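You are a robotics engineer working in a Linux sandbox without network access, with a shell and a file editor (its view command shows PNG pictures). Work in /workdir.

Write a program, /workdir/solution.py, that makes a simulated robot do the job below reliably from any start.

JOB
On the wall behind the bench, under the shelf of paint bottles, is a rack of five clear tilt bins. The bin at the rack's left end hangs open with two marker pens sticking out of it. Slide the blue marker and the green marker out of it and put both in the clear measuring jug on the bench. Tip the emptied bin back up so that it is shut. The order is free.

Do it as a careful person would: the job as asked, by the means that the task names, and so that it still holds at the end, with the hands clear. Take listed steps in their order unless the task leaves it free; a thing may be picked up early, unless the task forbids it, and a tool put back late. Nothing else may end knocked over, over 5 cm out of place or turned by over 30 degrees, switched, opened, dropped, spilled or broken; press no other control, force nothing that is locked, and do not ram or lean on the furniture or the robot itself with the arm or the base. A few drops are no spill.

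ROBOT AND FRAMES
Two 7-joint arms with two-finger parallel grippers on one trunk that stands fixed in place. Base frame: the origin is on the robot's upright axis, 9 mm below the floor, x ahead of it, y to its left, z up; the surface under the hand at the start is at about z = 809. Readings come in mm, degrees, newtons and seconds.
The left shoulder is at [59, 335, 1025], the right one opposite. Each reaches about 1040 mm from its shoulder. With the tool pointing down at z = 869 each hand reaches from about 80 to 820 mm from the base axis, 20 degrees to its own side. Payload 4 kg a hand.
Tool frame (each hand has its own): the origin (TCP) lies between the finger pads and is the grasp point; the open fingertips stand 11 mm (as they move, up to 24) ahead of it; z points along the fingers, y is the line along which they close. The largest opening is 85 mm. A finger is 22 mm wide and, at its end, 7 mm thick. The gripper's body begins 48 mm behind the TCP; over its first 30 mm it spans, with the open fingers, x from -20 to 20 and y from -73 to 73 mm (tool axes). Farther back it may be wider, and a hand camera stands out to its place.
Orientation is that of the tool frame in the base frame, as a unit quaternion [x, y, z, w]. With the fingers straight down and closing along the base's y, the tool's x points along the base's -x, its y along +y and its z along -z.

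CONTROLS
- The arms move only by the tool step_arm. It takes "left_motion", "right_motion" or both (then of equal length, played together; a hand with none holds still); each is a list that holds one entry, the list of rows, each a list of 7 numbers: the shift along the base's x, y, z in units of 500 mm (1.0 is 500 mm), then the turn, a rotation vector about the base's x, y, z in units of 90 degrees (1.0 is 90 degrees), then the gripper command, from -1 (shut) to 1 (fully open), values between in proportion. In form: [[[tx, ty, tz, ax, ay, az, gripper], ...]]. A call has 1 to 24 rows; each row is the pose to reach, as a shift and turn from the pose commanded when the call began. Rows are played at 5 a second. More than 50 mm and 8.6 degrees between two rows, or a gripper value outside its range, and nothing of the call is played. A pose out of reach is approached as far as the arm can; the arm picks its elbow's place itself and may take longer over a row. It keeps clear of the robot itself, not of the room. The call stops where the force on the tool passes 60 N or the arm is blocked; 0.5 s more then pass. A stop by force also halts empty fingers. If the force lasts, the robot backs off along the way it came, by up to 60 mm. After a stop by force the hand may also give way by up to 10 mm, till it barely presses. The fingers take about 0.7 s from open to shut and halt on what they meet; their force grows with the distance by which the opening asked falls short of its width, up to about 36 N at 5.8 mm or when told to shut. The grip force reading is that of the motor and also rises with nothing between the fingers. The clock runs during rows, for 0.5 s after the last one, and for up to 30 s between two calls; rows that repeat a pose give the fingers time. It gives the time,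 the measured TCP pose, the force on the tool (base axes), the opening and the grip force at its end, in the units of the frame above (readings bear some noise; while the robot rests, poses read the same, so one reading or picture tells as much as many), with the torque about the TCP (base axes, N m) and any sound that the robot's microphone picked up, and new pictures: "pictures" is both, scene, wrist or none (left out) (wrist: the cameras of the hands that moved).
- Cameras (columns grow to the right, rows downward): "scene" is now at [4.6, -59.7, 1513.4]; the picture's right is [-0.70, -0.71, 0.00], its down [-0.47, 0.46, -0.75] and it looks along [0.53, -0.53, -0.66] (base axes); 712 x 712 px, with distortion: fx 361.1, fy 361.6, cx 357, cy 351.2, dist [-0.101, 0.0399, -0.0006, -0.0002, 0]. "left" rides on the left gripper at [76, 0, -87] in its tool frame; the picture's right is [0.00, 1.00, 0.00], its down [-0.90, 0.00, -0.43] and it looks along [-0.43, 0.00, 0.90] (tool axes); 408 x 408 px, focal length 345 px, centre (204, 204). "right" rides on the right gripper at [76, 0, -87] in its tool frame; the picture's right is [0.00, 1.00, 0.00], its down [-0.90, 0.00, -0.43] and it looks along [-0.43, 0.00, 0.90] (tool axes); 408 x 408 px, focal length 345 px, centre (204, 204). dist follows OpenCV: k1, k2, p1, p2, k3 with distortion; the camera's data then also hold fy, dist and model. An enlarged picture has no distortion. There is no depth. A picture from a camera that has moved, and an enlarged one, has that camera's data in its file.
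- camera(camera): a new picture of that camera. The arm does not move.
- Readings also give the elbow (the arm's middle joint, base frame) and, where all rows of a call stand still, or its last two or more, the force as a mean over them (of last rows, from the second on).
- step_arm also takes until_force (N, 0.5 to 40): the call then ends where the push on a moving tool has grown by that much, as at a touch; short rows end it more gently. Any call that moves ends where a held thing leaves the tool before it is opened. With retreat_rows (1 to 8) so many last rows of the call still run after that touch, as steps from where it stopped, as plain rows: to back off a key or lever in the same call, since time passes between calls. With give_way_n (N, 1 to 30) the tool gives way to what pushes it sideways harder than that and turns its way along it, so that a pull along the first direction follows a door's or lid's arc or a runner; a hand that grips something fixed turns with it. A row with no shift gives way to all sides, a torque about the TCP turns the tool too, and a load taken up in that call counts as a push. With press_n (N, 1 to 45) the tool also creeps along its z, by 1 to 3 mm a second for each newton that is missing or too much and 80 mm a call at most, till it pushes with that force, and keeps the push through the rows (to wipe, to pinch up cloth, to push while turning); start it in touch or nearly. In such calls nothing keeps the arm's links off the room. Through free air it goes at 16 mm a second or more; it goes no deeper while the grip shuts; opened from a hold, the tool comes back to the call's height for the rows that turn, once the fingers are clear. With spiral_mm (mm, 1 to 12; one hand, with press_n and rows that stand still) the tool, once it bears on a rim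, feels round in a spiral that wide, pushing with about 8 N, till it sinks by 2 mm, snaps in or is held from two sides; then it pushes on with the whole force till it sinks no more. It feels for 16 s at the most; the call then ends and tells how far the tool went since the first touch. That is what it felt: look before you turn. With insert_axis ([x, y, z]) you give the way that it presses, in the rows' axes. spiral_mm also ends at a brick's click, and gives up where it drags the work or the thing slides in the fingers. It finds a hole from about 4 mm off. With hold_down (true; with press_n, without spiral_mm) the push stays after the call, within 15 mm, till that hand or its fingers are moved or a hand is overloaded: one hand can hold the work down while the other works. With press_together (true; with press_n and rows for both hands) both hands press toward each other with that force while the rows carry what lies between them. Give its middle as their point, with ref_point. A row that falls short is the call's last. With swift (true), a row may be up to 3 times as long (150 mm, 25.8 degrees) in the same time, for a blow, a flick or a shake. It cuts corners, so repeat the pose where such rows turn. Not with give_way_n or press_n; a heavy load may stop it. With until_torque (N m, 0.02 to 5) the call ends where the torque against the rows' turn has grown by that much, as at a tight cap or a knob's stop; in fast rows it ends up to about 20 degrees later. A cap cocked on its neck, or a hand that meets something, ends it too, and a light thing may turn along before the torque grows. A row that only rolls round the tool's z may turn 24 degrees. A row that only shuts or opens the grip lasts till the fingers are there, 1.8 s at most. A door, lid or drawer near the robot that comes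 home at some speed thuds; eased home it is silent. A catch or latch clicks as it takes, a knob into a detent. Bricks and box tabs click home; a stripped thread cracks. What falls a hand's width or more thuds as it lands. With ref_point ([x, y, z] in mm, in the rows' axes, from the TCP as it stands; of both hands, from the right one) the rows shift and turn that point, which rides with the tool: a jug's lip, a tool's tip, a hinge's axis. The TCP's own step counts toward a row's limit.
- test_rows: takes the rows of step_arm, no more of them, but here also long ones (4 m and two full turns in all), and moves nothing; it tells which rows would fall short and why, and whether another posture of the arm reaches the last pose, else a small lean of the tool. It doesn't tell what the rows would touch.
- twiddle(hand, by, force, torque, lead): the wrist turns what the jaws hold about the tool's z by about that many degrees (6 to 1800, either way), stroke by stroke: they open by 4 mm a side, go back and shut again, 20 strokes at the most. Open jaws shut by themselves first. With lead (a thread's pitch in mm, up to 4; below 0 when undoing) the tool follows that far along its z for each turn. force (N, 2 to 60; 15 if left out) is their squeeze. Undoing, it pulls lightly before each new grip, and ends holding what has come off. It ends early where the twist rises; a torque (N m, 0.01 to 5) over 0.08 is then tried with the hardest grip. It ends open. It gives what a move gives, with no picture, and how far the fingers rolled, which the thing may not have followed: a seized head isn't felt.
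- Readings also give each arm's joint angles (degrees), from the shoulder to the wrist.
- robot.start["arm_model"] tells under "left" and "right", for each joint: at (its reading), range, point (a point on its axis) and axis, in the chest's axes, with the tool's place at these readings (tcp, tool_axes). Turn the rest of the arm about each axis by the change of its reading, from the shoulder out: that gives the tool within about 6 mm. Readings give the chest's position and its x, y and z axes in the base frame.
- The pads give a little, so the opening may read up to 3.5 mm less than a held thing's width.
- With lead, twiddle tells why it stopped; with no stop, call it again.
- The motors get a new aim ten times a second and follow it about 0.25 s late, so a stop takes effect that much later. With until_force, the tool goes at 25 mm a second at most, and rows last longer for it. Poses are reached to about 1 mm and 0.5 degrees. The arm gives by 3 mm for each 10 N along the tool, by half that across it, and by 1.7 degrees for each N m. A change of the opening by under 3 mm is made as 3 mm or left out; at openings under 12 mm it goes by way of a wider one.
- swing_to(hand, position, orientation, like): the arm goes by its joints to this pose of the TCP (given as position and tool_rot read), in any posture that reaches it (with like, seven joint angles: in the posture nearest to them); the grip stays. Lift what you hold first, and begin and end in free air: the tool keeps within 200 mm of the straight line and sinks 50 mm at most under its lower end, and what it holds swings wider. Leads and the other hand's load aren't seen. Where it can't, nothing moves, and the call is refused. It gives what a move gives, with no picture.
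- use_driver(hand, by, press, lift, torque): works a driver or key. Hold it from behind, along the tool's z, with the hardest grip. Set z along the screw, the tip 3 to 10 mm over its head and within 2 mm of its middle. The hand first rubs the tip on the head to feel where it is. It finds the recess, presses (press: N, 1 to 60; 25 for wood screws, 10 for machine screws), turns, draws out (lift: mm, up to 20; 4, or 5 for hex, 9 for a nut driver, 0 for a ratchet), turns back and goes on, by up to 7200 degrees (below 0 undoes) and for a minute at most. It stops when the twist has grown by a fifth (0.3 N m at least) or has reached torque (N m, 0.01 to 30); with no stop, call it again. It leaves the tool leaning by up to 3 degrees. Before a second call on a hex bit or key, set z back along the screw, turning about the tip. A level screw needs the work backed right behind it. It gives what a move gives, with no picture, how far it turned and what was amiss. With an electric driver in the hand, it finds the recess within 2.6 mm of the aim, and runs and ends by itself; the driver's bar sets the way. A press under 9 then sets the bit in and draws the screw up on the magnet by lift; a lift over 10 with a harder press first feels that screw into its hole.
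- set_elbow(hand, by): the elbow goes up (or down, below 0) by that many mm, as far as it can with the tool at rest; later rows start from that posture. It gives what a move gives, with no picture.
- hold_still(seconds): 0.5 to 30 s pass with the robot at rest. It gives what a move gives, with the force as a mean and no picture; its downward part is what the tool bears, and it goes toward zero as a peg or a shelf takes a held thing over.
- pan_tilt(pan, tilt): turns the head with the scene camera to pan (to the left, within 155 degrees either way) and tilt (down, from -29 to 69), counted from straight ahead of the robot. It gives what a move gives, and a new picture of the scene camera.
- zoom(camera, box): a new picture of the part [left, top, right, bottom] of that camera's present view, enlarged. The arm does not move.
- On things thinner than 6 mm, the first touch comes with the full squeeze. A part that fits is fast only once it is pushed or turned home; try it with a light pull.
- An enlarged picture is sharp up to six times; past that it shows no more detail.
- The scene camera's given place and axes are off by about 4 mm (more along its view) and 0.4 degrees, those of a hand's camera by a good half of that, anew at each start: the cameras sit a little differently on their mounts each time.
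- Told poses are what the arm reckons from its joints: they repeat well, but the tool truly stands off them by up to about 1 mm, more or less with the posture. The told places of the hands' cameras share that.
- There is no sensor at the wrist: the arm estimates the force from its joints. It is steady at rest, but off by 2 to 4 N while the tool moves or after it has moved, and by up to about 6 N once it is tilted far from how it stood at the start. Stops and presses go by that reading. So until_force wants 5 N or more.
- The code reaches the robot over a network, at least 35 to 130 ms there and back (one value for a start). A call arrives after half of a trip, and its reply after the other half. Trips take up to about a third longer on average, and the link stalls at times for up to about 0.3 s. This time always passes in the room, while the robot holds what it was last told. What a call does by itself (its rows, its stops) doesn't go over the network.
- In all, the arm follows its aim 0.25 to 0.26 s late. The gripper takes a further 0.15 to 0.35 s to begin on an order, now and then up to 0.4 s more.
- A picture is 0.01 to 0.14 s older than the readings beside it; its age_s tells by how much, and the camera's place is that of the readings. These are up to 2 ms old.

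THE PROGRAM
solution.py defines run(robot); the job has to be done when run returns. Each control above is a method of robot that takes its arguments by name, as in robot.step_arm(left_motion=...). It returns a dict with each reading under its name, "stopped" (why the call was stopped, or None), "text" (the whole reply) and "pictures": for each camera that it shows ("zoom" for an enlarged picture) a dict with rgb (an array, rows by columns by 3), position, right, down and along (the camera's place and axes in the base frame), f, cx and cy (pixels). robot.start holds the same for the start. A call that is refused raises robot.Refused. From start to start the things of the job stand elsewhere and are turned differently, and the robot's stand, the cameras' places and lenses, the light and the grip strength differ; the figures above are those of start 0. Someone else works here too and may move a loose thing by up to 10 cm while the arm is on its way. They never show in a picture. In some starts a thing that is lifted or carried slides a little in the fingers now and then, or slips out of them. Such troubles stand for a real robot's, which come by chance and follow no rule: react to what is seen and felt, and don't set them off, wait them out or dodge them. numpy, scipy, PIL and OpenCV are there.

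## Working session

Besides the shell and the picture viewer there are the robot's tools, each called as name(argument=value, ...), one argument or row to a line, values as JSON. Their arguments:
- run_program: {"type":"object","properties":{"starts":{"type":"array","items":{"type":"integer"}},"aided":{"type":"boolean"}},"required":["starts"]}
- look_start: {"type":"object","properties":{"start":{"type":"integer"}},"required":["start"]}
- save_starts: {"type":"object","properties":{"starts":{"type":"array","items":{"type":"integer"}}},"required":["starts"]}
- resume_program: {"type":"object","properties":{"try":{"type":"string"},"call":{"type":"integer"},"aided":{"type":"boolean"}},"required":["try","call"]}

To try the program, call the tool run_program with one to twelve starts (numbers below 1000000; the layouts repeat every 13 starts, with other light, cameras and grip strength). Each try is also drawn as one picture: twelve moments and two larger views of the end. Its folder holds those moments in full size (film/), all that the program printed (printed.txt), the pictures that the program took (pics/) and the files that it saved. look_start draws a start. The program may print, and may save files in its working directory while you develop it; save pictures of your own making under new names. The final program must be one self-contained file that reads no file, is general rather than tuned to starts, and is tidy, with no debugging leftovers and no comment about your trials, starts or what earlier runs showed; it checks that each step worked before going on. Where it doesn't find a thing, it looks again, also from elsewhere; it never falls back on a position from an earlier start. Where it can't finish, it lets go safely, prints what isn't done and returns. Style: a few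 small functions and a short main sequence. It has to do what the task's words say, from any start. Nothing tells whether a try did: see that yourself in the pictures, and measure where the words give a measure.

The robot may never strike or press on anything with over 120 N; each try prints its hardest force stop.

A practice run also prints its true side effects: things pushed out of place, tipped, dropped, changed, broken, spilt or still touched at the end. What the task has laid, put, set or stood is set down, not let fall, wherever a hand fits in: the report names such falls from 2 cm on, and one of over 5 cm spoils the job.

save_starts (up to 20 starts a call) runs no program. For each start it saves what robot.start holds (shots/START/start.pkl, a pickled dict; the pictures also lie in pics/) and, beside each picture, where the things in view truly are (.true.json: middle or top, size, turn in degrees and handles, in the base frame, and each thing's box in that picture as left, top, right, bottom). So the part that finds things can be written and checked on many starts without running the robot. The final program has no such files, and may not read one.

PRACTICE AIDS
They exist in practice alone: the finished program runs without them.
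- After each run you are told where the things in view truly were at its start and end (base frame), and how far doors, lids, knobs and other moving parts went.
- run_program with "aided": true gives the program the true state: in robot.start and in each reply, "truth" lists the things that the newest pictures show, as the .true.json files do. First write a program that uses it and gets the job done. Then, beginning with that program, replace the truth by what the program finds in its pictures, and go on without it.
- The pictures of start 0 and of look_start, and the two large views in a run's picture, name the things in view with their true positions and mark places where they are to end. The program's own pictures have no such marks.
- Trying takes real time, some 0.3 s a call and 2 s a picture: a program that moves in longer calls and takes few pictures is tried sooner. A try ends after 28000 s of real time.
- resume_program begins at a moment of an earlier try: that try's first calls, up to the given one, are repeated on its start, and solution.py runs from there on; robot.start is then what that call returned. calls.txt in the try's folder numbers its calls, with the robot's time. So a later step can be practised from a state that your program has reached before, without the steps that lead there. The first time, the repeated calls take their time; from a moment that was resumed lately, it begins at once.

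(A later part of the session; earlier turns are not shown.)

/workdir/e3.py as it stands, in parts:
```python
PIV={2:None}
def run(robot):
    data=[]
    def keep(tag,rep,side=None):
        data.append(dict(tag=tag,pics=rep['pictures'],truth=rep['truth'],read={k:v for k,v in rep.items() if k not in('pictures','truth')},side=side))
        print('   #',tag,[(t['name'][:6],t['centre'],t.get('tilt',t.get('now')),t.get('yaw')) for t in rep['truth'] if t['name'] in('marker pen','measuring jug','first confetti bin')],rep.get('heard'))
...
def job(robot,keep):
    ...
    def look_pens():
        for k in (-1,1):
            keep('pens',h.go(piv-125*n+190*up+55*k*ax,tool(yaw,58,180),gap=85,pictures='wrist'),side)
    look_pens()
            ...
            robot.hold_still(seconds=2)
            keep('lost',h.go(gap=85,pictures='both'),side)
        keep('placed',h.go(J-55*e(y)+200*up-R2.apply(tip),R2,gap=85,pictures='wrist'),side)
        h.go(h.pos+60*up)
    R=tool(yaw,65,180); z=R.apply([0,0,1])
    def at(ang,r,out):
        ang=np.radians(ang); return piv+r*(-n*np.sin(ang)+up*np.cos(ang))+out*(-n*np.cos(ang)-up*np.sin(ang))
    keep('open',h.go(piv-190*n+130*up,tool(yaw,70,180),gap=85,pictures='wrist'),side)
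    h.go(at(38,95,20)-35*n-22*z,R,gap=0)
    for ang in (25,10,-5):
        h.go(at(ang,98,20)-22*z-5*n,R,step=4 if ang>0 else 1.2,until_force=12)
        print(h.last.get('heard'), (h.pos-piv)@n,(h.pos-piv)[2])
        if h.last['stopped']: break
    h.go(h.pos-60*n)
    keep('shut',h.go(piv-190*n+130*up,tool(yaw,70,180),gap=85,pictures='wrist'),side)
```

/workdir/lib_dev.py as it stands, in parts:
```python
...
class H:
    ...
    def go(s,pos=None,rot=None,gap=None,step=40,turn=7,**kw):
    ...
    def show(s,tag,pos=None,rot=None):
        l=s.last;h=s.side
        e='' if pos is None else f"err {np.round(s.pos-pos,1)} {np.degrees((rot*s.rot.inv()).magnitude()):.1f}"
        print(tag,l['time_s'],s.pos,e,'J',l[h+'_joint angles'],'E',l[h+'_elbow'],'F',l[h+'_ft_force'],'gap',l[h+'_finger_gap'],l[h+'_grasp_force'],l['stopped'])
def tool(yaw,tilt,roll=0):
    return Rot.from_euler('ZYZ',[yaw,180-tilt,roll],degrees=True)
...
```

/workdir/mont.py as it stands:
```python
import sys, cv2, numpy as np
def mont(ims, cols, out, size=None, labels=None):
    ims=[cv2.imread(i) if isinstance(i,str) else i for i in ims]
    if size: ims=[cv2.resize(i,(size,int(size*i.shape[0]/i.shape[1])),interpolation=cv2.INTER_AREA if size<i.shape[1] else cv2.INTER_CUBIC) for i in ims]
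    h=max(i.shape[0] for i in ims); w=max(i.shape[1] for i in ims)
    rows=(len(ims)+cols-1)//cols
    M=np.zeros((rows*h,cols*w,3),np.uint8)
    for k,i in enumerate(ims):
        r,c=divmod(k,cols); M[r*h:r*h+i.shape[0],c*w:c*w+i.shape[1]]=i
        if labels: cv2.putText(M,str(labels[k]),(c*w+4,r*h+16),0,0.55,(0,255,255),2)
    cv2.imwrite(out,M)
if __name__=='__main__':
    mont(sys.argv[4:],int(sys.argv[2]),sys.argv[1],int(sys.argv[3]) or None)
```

```bash
cd /workdir; for s in 0 5; do grep -v '#' runs/005_start$s/printed.txt | cut -c1-150 | head -26; done; grep -h "jug u" runs/005*/printed.txt; python3 -c "
from mont import *; import glob,pickle
ims=[];lab=[];sc=[]
for s in (0,2,5,7):
    for d in pickle.load(open(f'runs/005_start{s}/data.pkl','rb')):
        if d['tag'].startswith('scene'): sc.append(list(d['pics'].values())[0]['rgb'][...,::-1])
    D=pickle.load(open(f'runs/005_start{s}/data.pkl','rb'))
    for tag,idx in (('pens',0),('pens',1),('search',0),('search',1),('hover',1),('hover',-1),('in',-1),('placed',-1),('open',0),('shut',0)):
        d=[x for x in D if x['tag']==tag][idx]; ims.append(d['pics'][d['side']]['rgb'][...,::-1]); lab.append(f'{s} {tag}')
mont(sc,3,'tmp/a.png',500); mont(ims[:20],5,'tmp/b.png',390,lab[:20]); mont(ims[20:],5,'tmp/c.png',390,lab[20:])"
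```

```text
swing 8.5 [ 168.3 -735.6 1174.7]  J [-90.2, 0.6, -15.1, 85.8, 0.2, 73.8, -0.1] E [54.0, -332.0, 1445.9] F [-1.5, 1.5, -0.3] gap 85.1 0.0 None
go 14.0 [ 649.7 -529.1 1303.2] err [ 0.3 -0.1  0.2] 0.2 J [-59.9, 11.2, -40.4, 76.4, -13.3, 39.7, 24.3] E [92.8, -399.8, 1438.0] F [-1.5, 0.1, -1.1] g
go 15.9 [ 640.1 -638.3 1303.7] err [0.5 0.3 0.7] 0.3 J [-67.2, 20.0, -40.0, 66.0, -17.6, 47.1, 36.3] E [107.9, -462.2, 1421.0] F [-2.5, -0.5, -0.8] ga
go 19.0 [ 326.6 -529.3 1188.5] err [-0.8 -0.2 -0.5] 0.2 J [-105.9, -7.5, -32.9, 94.5, -36.1, 90.3, 87.3] E [69.9, -272.1, 1441.8] F [0.9, 0.0, 0.0] ga
go 21.6 [ 368.4 -212.1 1188.6] err [ 0.4  0.4 -0.4] 0.5 J [-106.5, -67.5, -22.1, 89.9, -50.9, 117.4, 8.8] E [164.9, 45.0, 1183.8] F [-1.9, -1.5, -1.2]
jug u,v -58.61501503370942 376.5079807179452 shoulder u,v -200.3800973508692 729.8998675062602
go 24.6 [ 570.1 -576.7 1283.7] err [0.3 0.4 0.7] 0.8 J [-157.2, -17.0, -89.6, 86.8, -72.2, 68.0, 71.5] E [174.9, -268.9, 1425.1] F [-1.5, -0.8, -0.1] 
go 26.0 [ 634.5 -558.9 1258.7] err [-0.  -1.1 -0.3] 0.4 J [-159.1, -23.8, -94.9, 86.4, -79.2, 63.1, 71.8] E [219.9, -256.1, 1407.0] F [-1.7, 0.4, -0.4
go 27.4 [ 694.1 -564.3 1223.6] err [-0.8 -1.1 -0.4] 0.5 J [-166.5, -31.8, -101.6, 82.5, -86.6, 62.6, 71.6] E [276.9, -264.1, 1379.0] F [-2.0, 0.2, -0.
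go 28.7 [ 695.8 -562.1 1224.5] err [0.9 1.1 0.5] 0.6 J [-165.6, -31.9, -101.2, 82.4, -86.3, 61.9, 71.8] E [277.0, -260.9, 1379.0] F [-2.8, 0.5, -0.8] 
go 30.6 [ 614.8 -556.4 1325.8] err [-0.4 -0.3 -0.6] 0.1 J [-158.5, -21.2, -90.6, 76.4, -72.9, 69.9, 61.4] E [203.1, -260.9, 1414.8] F [-1.9, 0.0, -1.9
go 32.9 [ 321.6 -509.1 1221. ] err [0.3 0.4 0. ] 0.5 J [-127.5, -18.4, -39.2, 92.9, -44.5, 101.3, 85.9] E [137.9, -218.0, 1423.0] F [0.6, 0.2, -0.2] g
go 34.1 [ 320.9 -509.9 1121.5] err [-0.4 -0.4  0.5] 0.2 J [-127.5, -19.6, -42.1, 111.3, -45.1, 86.2, 96.4] E [143.0, -210.1, 1420.1] F [-1.3, -0.2, 0.
go 35.2 [ 388.7 -488.1 1110.8] err [-0.1  0.6 -0.2] 0.2 J [-128.1, -22.0, -54.5, 110.4, -50.0, 80.1, 87.7] E [154.2, -197.0, 1413.1] F [-0.9, 0.0, -0.
go 37.1 [ 388.4 -489.   980.7] err [-0.4 -0.3 -0.3] 0.1 J [-148.6, -14.3, -85.9, 128.8, -57.8, 54.0, 102.6] E [148.0, -263.0, 1431.2] F [-0.1, 0.4, -1
go 39.9 [ 389.3 -489.3  946. ] err [ 0.5 -0.6 15. ] 0.2 J [-162.1, -18.5, -97.0, 132.7, -66.0, 53.8, 113.5] E [189.0, -274.9, 1422.1] F [-0.8, 0.5, 0.
touch [ 0.54387762 -0.58967343  5.0357611 ]
go 41.0 [ 389.2 -489.2  946. ] err [-0.1  0.1  0. ] 0.0 J [-162.1, -18.5, -97.0, 132.7, -66.0, 53.8, 113.5] E [189.0, -274.9, 1422.1] F [-0.8, 0.5, -0
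go 42.3 [ 388.8 -488.5 1045.9] err [-0.4  0.7 -0.1] 0.1 J [-129.8, -17.3, -63.6, 120.2, -51.2, 65.8, 92.1] E [136.9, -224.0, 1424.8] F [-1.1, -0.1, -2
go 44.0 [ 321.8 -509.7 1141.4] err [ 0.5 -0.2  0.4] 0.1 J [-125.6, -19.3, -40.4, 107.8, -44.4, 88.7, 93.4] E [138.0, -210.0, 1420.0] F [-0.1, 0.3, -0.
go 44.9 [ 321.3 -510.1 1201. ] err [-0.5 -0.4 -0.4] 0.1 J [-125.4, -18.9, -38.3, 97.0, -43.9, 97.4, 87.4] E [135.9, -212.0, 1421.0] F [-0.3, 0.7, -1.2
go 47.1 [ 570.4 -576.8 1282.6] err [ 0.6  0.3 -0.4] 0.3 J [-157.2, -13.2, -94.9, 88.0, -68.5, 62.3, 71.2] E [149.2, -279.0, 1432.9] F [-2.0, -0.1, -2.
go 48.2 [ 649.  -529.6 1303.4] err [-0.4 -0.6  0.4] 0.2 J [-157.2, -22.3, -96.7, 75.7, -68.9, 64.4, 57.1] E [208.2, -254.1, 1412.2] F [-1.3, -0.9, -1.
go 49.8 [ 642.5 -609.5 1303. ] err [ 2.9 29.1  0. ] 0.3 J [-175.3, -33.4, -88.8, 69.2, -88.7, 83.1, 63.7] E [295.0, -299.0, 1373.0] F [-1.6, 0.8, -0.9
go 51.5 [ 630.3 -606.9 1259.4] err [0.2 0.7 0.4] 0.2 J [-170.6, -33.3, -88.0, 81.4, -90.7, 79.4, 73.9] E [290.9, -280.0, 1373.0] F [-2.3, -0.3, 0.2] g
go 53.0 [ 690.1 -613.8 1223.8] err [-0.3 -0.8 -0.2] 0.2 J [-174.5, -39.8, -93.6, 77.6, -96.3, 75.7, 72.7] E [331.9, -291.9, 1343.8] F [-1.9, 0.2, -1.1
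swing 6.3 [ 168.6 -735.4 1174.7]  J [-87.3, 0.3, -12.1, 86.0, -0.1, 73.6, 0.3] E [55.0, -330.8, 1446.0] F [-2.0, -1.0, 0.0] gap 85.2 0.0 None
go 10.7 [ 566.7 -629.9 1296.1] err [ 0.7 -0.3  0.1] 0.1 J [-60.1, 5.7, -43.5, 82.8, 37.0, 43.0, -40.1] E [72.9, -366.0, 1444.0] F [0.6, 0.1, -1.6] gap
go 12.8 [ 491.1 -709.6 1295.3] err [ 0.1  0.4 -0.7] 0.2 J [-76.6, 0.9, -36.6, 86.8, 4.8, 34.7, -5.2] E [53.9, -334.1, 1445.9] F [1.0, -0.7, 0.0] gap 8
go 15.4 [ 366.7 -389.5 1181.9] err [-0.8  0.4 -0.1] 0.3 J [-88.5, -25.6, -70.4, 90.2, 5.2, 84.8, -65.6] E [45.7, -142.9, 1402.0] F [1.0, -0.6, -1.6] g
go 17.4 [ 495.8 -228.6 1182.6] err [0.6 0.2 0.6] 0.3 J [-95.9, -25.0, -95.7, 78.3, -1.7, 76.6, -48.1] E [67.1, -146.2, 1402.9] F [0.0, -1.1, -1.1] gap
jug u,v 19.167136302393644 490.10116667884984 shoulder u,v 70.71637921698864 699.4456331341552
go 21.0 [ 473.6 -619.6 1276.2] err [-0.1 -0.9  0.2] 0.1 J [-61.3, -10.6, -26.8, 100.7, 9.4, 29.8, -16.3] E [16.1, -262.0, 1437.9] F [0.8, -1.5, -0.2] 
go 23.4 [ 535.8 -643.  1252. ] err [-0.8  0.2  0. ] 0.4 J [-65.3, 0.7, -40.1, 96.5, 34.4, 28.3, -40.1] E [54.0, -333.9, 1446.1] F [0.2, 0.0, 0.4] gap 
go 24.9 [ 581.5 -684.6 1217.9] err [ 0.5 -0.1  0.9] 0.3 J [-60.6, 11.6, -39.6, 93.1, 53.4, 27.8, -54.1] E [93.8, -403.9, 1437.9] F [0.5, -0.3, -0.4] g
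go 26.2 [ 581.6 -684.5 1217. ] err [ 0.6 -0.   0. ] 0.4 J [-60.0, 11.6, -39.1, 93.2, 54.0, 28.0, -55.4] E [94.8, -403.0, 1438.1] F [0.4, -1.3, 0.5] ga
go 28.2 [ 521.6 -630.  1319. ] err [-0.8 -0.1 -0.4] 0.3 J [-69.8, -3.0, -42.0, 87.0, 19.7, 37.9, -25.1] E [43.8, -308.1, 1444.9] F [1.4, -1.2, -0.2] g
go 31.1 [ 279.4 -363.1 1213.5] err [ 0.5 -0.2 -0.5] 0.3 J [-92.5, -31.0, -65.1, 83.9, 4.2, 105.9, -81.8] E [61.0, -108.0, 1382.9] F [0.0, -0.8, -3.1] 
go 32.3 [ 277.6 -362.2 1114. ] err [-1.3  0.7  0. ] 0.4 J [-91.6, -35.8, -67.7, 101.3, -1.2, 91.2, -85.3] E [58.2, -78.8, 1362.0] F [-0.4, -1.6, -1.6]
go 33.4 [ 266.2 -432.8 1104.6] err [ 0.5 -0.5  0.6] 0.4 J [-94.8, -30.8, -64.9, 106.8, 3.8, 82.1, -81.2] E [70.0, -109.9, 1383.0] F [-0.8, 0.3, -0.9] 
go 35.4 [ 266.2 -432.7  973.6] err [ 0.5 -0.4 -0.4] 0.3 J [-106.0, -35.5, -81.8, 124.6, -3.6, 59.6, -85.8] E [119.2, -87.0, 1364.1] F [-0.4, -0.8, -2.
go 38.3 [ 265.1 -432.   938.1] err [-0.6  0.3 14.1] 0.3 J [-110.4, -37.4, -88.1, 128.6, -6.5, 53.0, -85.9] E [140.0, -82.0, 1355.0] F [-0.3, 0.9, -1.2
touch [-0.64577382  0.28979705  4.1357611 ]
go 39.7 [ 265.5 -432.1  938.2] err [ 0.4 -0.1  0.1] 0.2 J [-110.4, -37.4, -88.1, 128.6, -6.6, 52.9, -85.9] E [140.0, -82.0, 1355.0] F [-0.4, 0.8, -1.5
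go 41.0 [ 265.5 -431.5 1038.6] err [0.  0.6 0.4] 0.1 J [-97.6, -32.4, -71.6, 116.8, 1.3, 70.9, -84.8] E [81.2, -100.0, 1376.9] F [0.2, -0.3, -2.9] gap
go 42.7 [ 278.9 -362.9 1133.9] err [ 0.   0.  -0.1] 0.2 J [-91.4, -34.7, -67.2, 98.1, 0.3, 94.1, -85.4] E [57.0, -85.2, 1367.1] F [0.2, -1.5, -3.5] ga
go 43.7 [ 279.2 -363.6 1193.6] err [ 0.3 -0.7 -0.3] 0.2 J [-91.6, -31.4, -65.5, 87.7, 3.5, 102.9, -83.4] E [57.0, -105.0, 1381.1] F [0.3, -1.7, -2.9] 
go 46.7 [ 474.2 -619.2 1275.6] err [ 0.5 -0.5 -0.4] 0.2 J [-50.9, -10.1, -19.3, 101.1, 16.1, 30.1, -22.5] E [8.0, -275.0, 1439.1] F [1.3, -0.7, 0.3] g
go 48.1 [ 565.8 -629.3 1296.1] err [-0.2  0.3  0.1] 0.2 J [-48.0, 4.4, -29.4, 83.1, 33.4, 42.1, -37.9] E [74.9, -356.1, 1445.1] F [-0.3, -0.5, -0.5] g
go 49.6 [ 490.5 -709.7 1296.5] err [-0.5  0.3  0.5] 0.2 J [-61.4, 0.3, -21.0, 87.0, 4.0, 34.9, -4.5] E [54.8, -333.0, 1445.9] F [0.5, -0.7, -0.9] gap 
go 51.1 [ 503.1 -678.8 1251.8] err [ 0.6  0.9 -0.2] 0.1 J [-58.9, -1.5, -23.8, 98.5, 16.6, 23.9, -19.6] E [48.0, -322.0, 1445.0] F [-0.4, -1.8, -0.6] 
go 52.7 [ 546.3 -721.7 1217. ] err [-0.6 -0.6  0. ] 0.1 J [-54.4, 8.1, -21.5, 95.4, 31.4, 19.6, -32.2] E [87.8, -380.0, 1442.1] F [1.3, -1.6, -0.1] ga
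jug u,v -58.61501503370942 376.5079807179452 shoulder u,v -200.3800973508692 729.8998675062602
jug u,v -2.506487261707531 397.5903801234607 shoulder u,v 166.51254279528032 645.9493579932175
jug u,v 19.167136302393644 490.10116667884984 shoulder u,v 70.71637921698864 699.4456331341552
jug u,v -153.42920346840523 322.6793419592529 shoulder u,v 384.5160581951045 724.2129527908894
```

View /workdir/tmp/a.png

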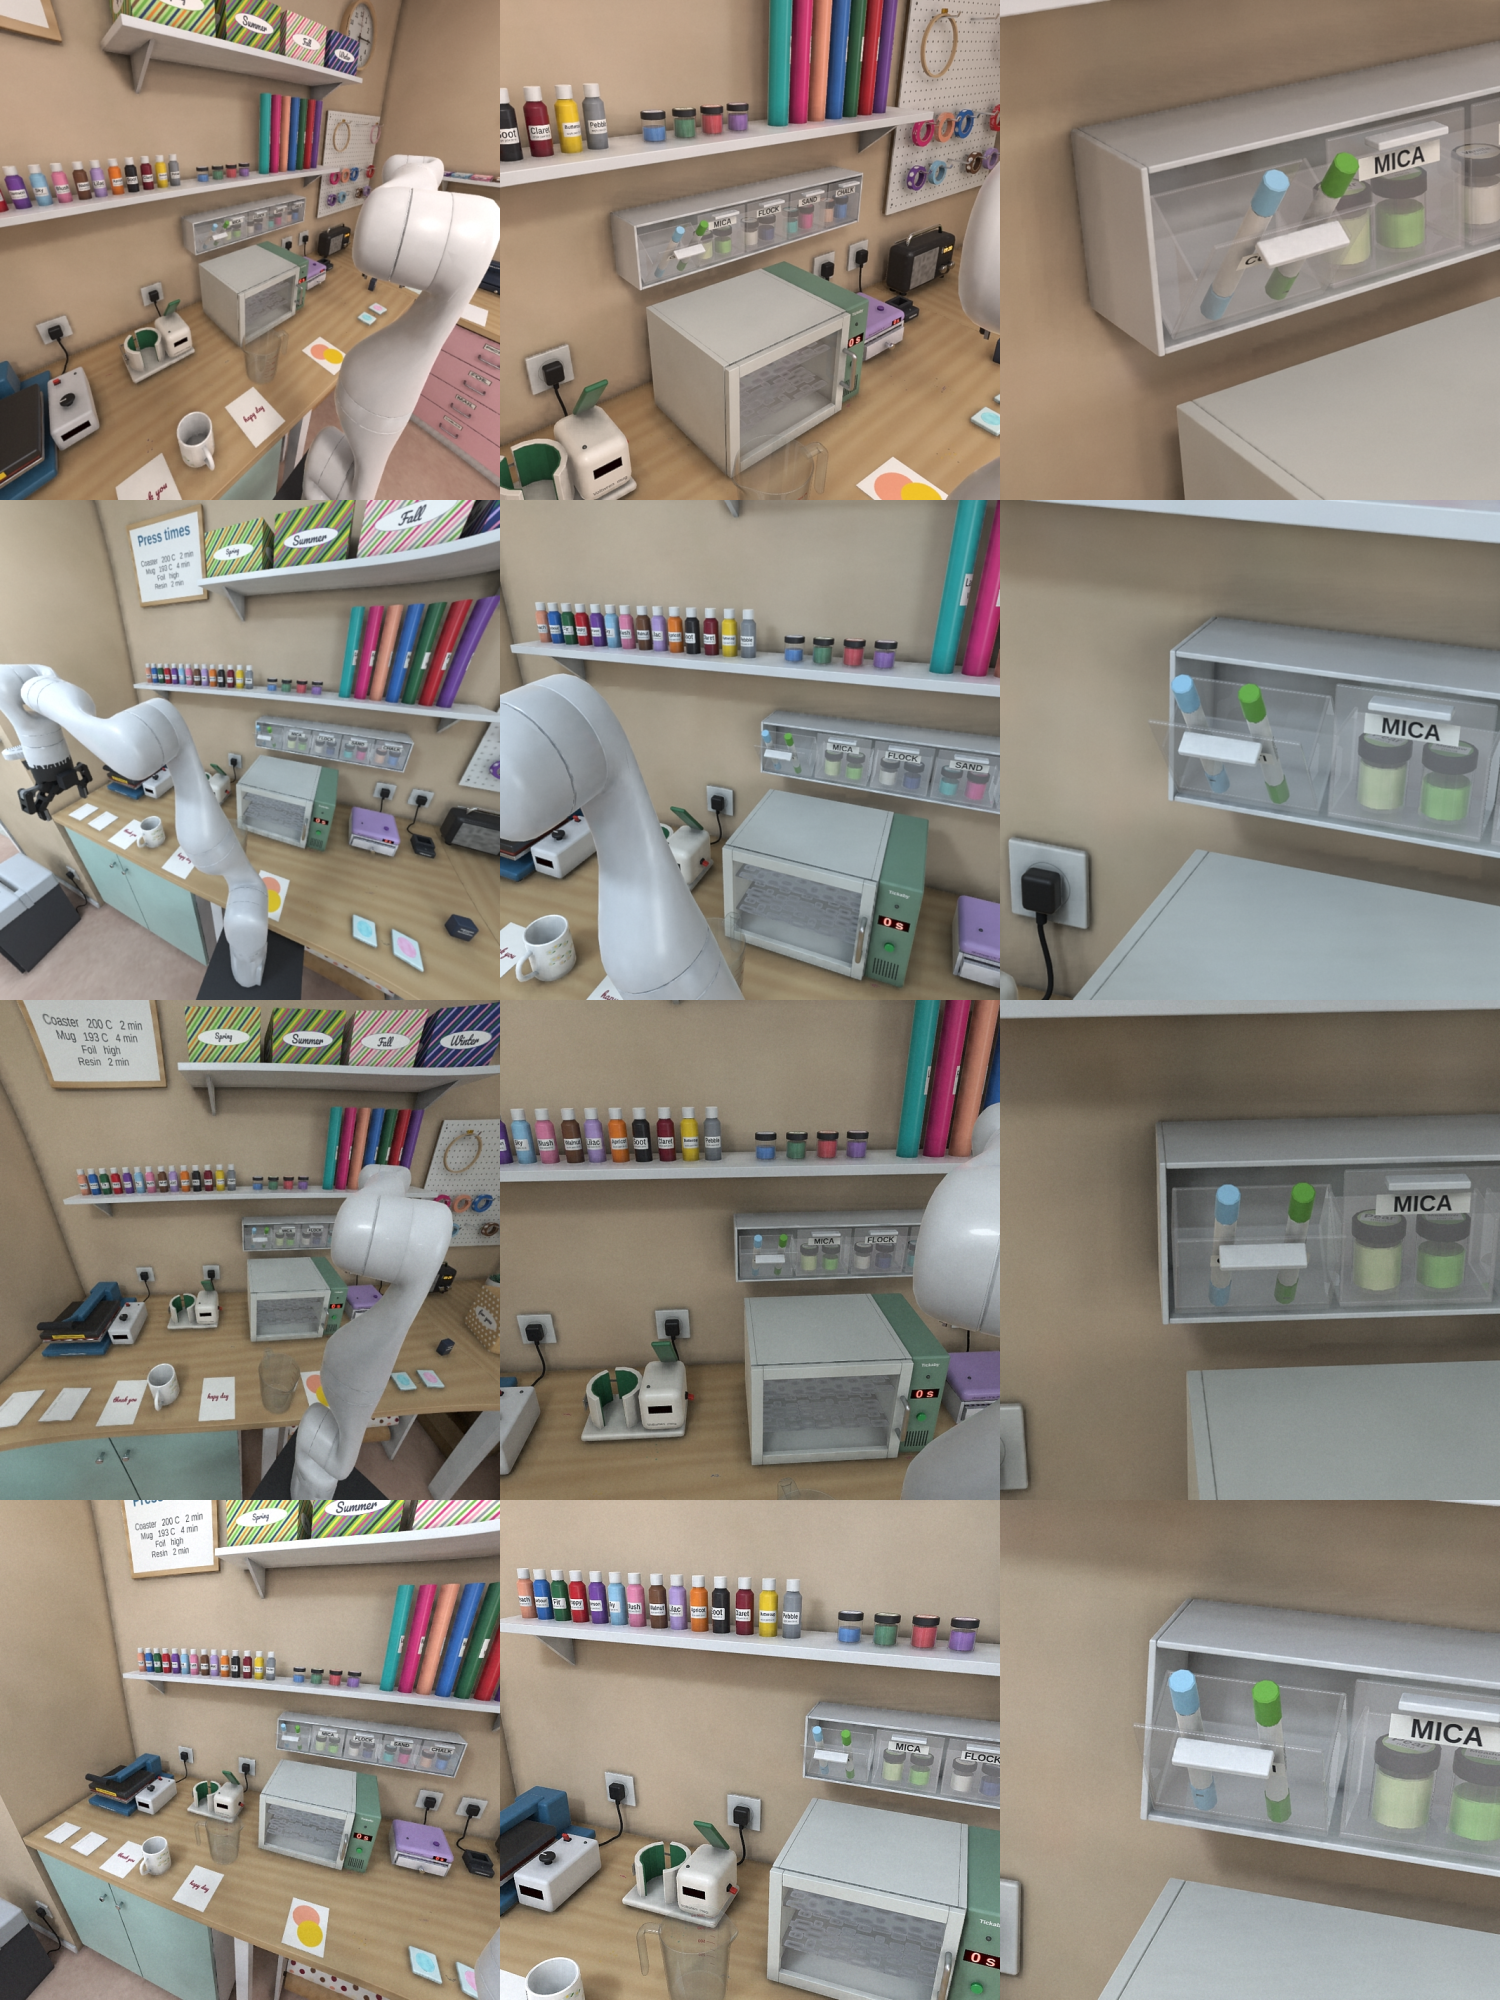

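View /workdir/tmp/b.png

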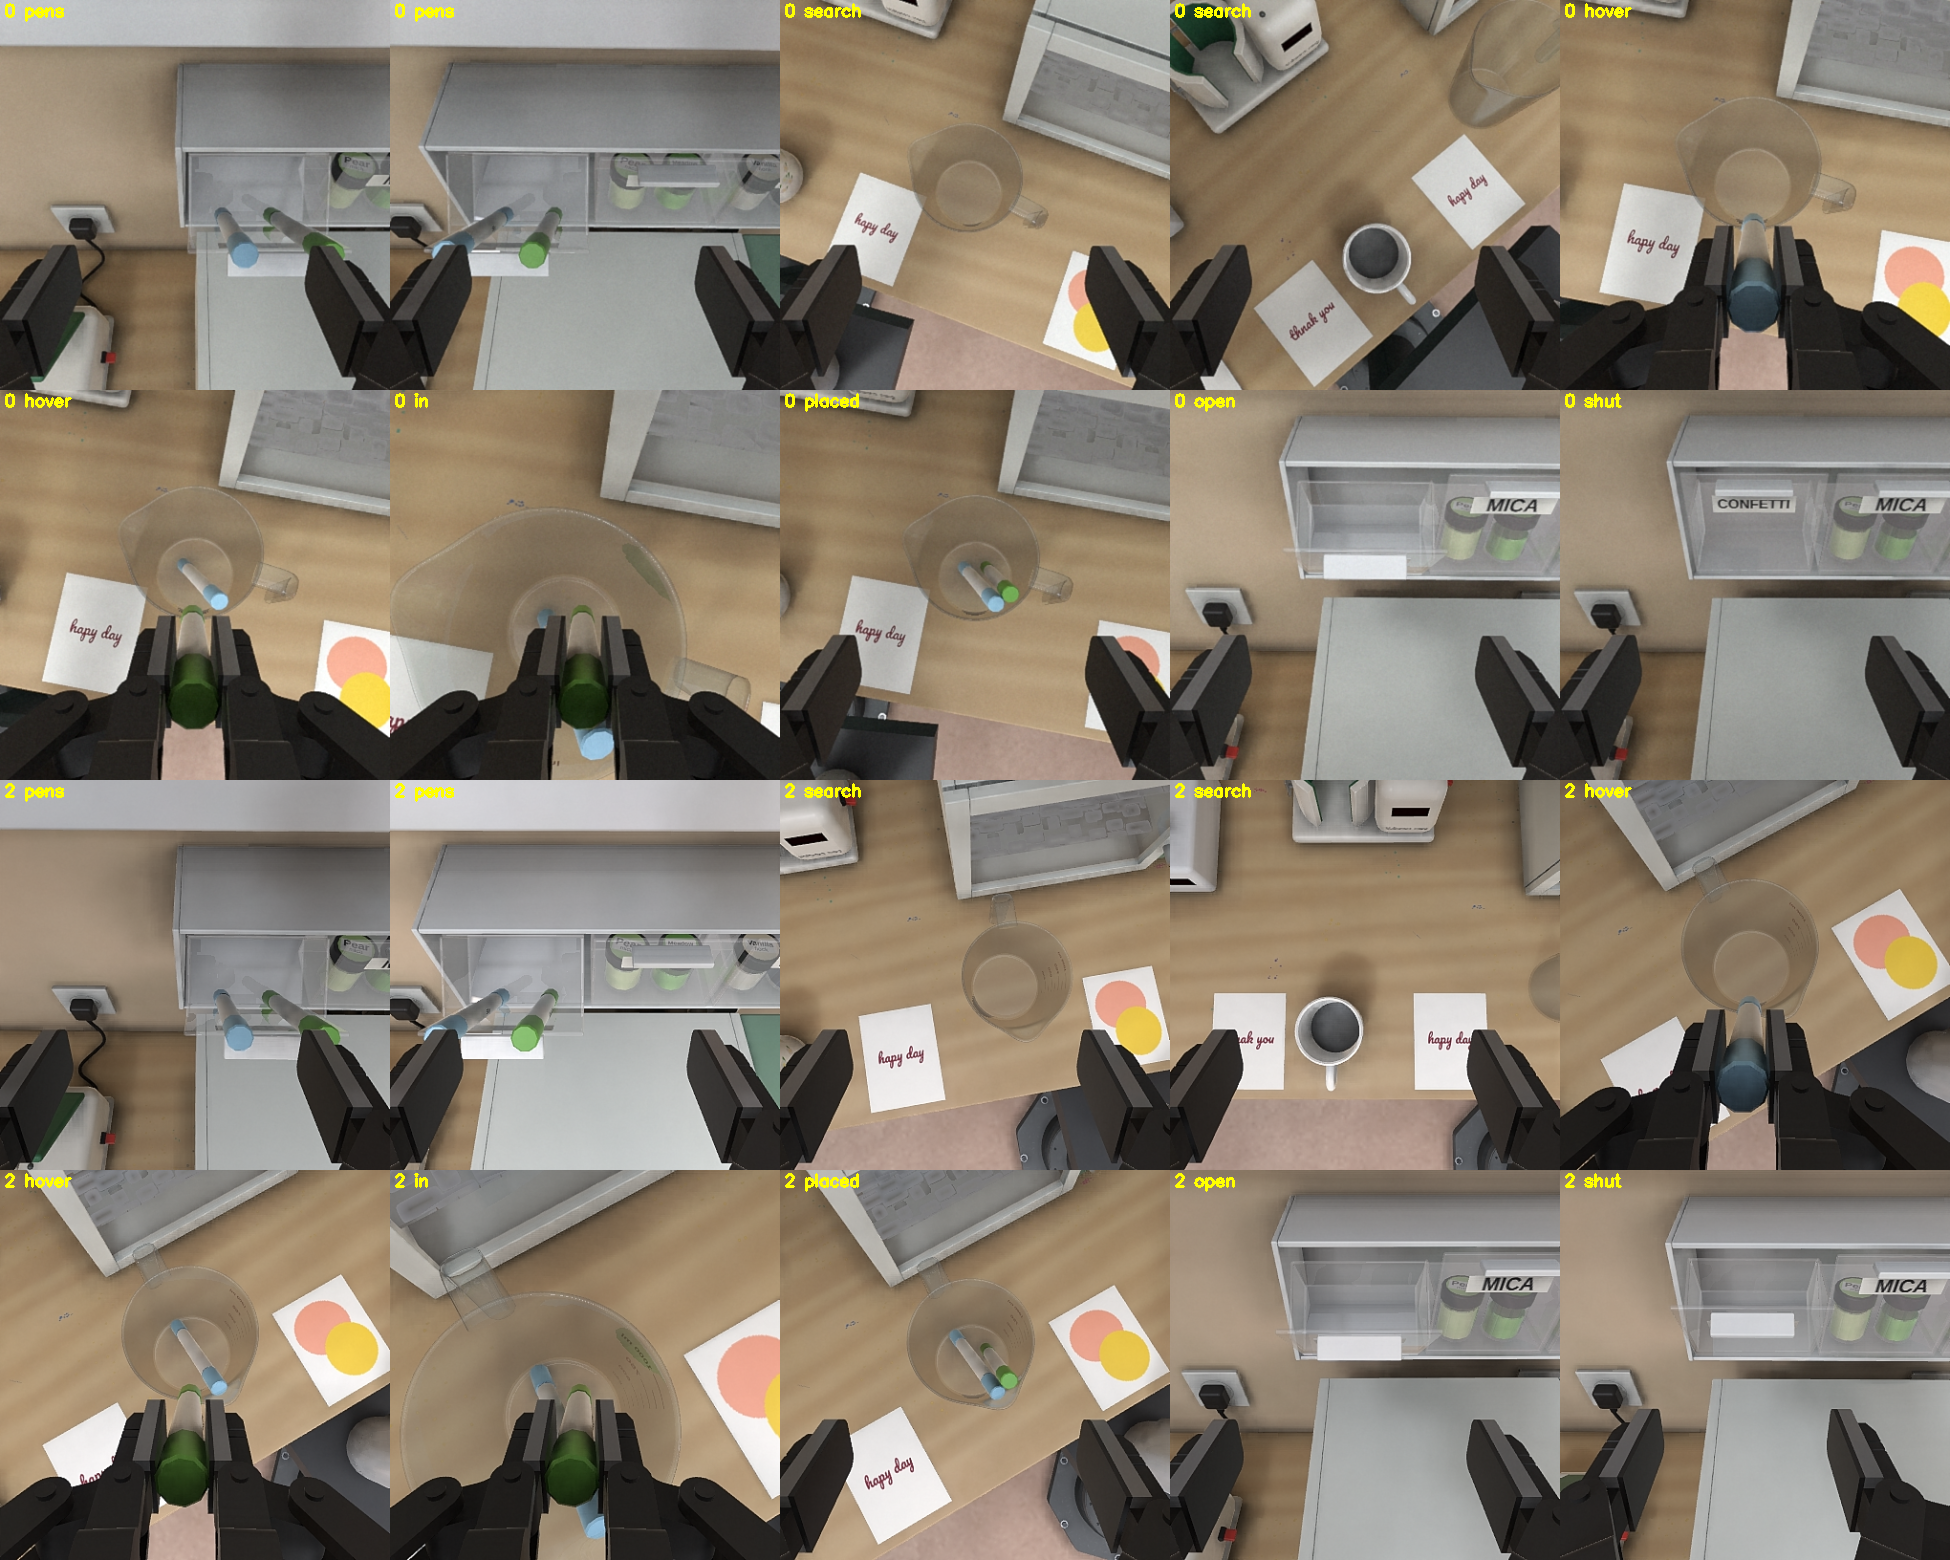

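View /workdir/tmp/c.png

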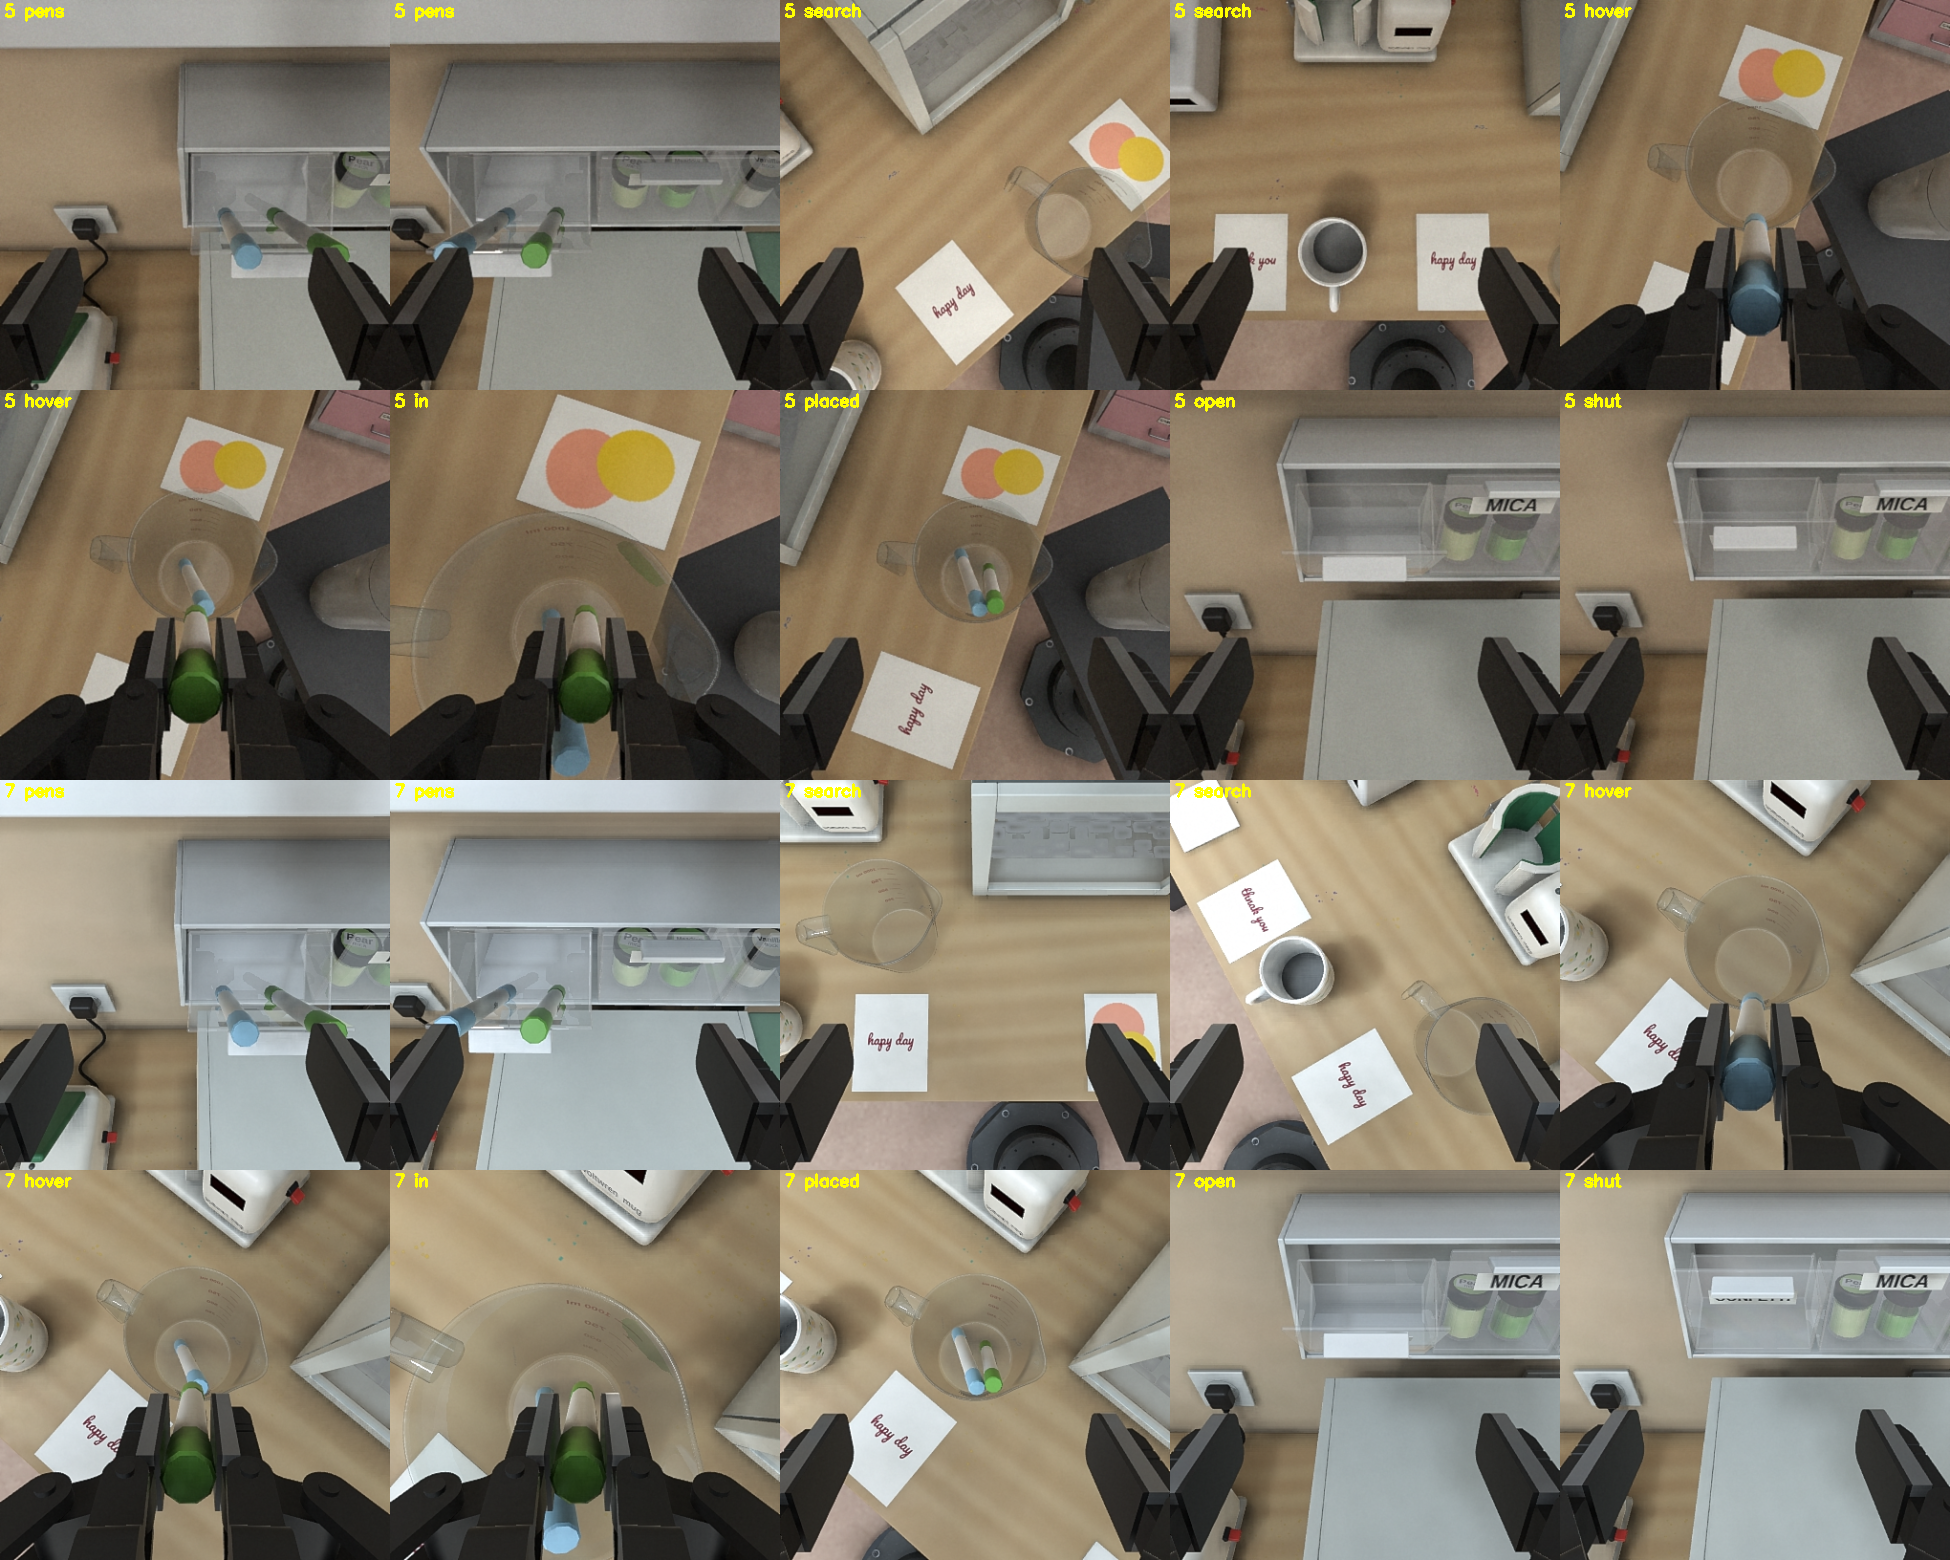

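```bash
cd /workdir; python3 - <<'E'
s=open('e3.py').read()
s=s.replace("PIV={2:None}\n","import builtins\n_f=open('log.txt','w')\ndef print(*a): builtins.print(*a,file=_f,flush=True)\n")
s=s.replace("h.go(piv-125*n+190*up+55*k*ax,tool(yaw,58,180),gap=85","h.go(piv-150*n+175*up+40*k*ax,tool(yaw,52,180),gap=85")
i=s.index("    h.go(at(38,95,20)"); j=s.index("    h.go(h.pos-60*n)")
s=s[:i]+'''    c=R.apply([11,0,24])
    h.go(at(38,75,2)-c-50*n-8*up,R,gap=0)
    h.go(at(38,75,2)-c-25*n-8*up,R,gap=0)
    rows=[[*((at(ang,75,2)-c-h.pos)/500),0,0,0,-1] for ang in np.linspace(42,-8,24)]
    h.last=robot.step_arm(**{side+'_motion':[[list(map(float,r)) for r in rows]]},until_force=18,pictures='wrist'); h.show('push'); keep('push',h.last,side)
    print('PUSH',h.last.get('heard'), (h.pos+c-piv)@n,(h.pos+c-piv)[2],h.last['stopped'])
'''+s[j:]
open('e3.py','w').write(s)
E
cat lib_dev.py e3.py > solution.py
```

```text
(no output)
```

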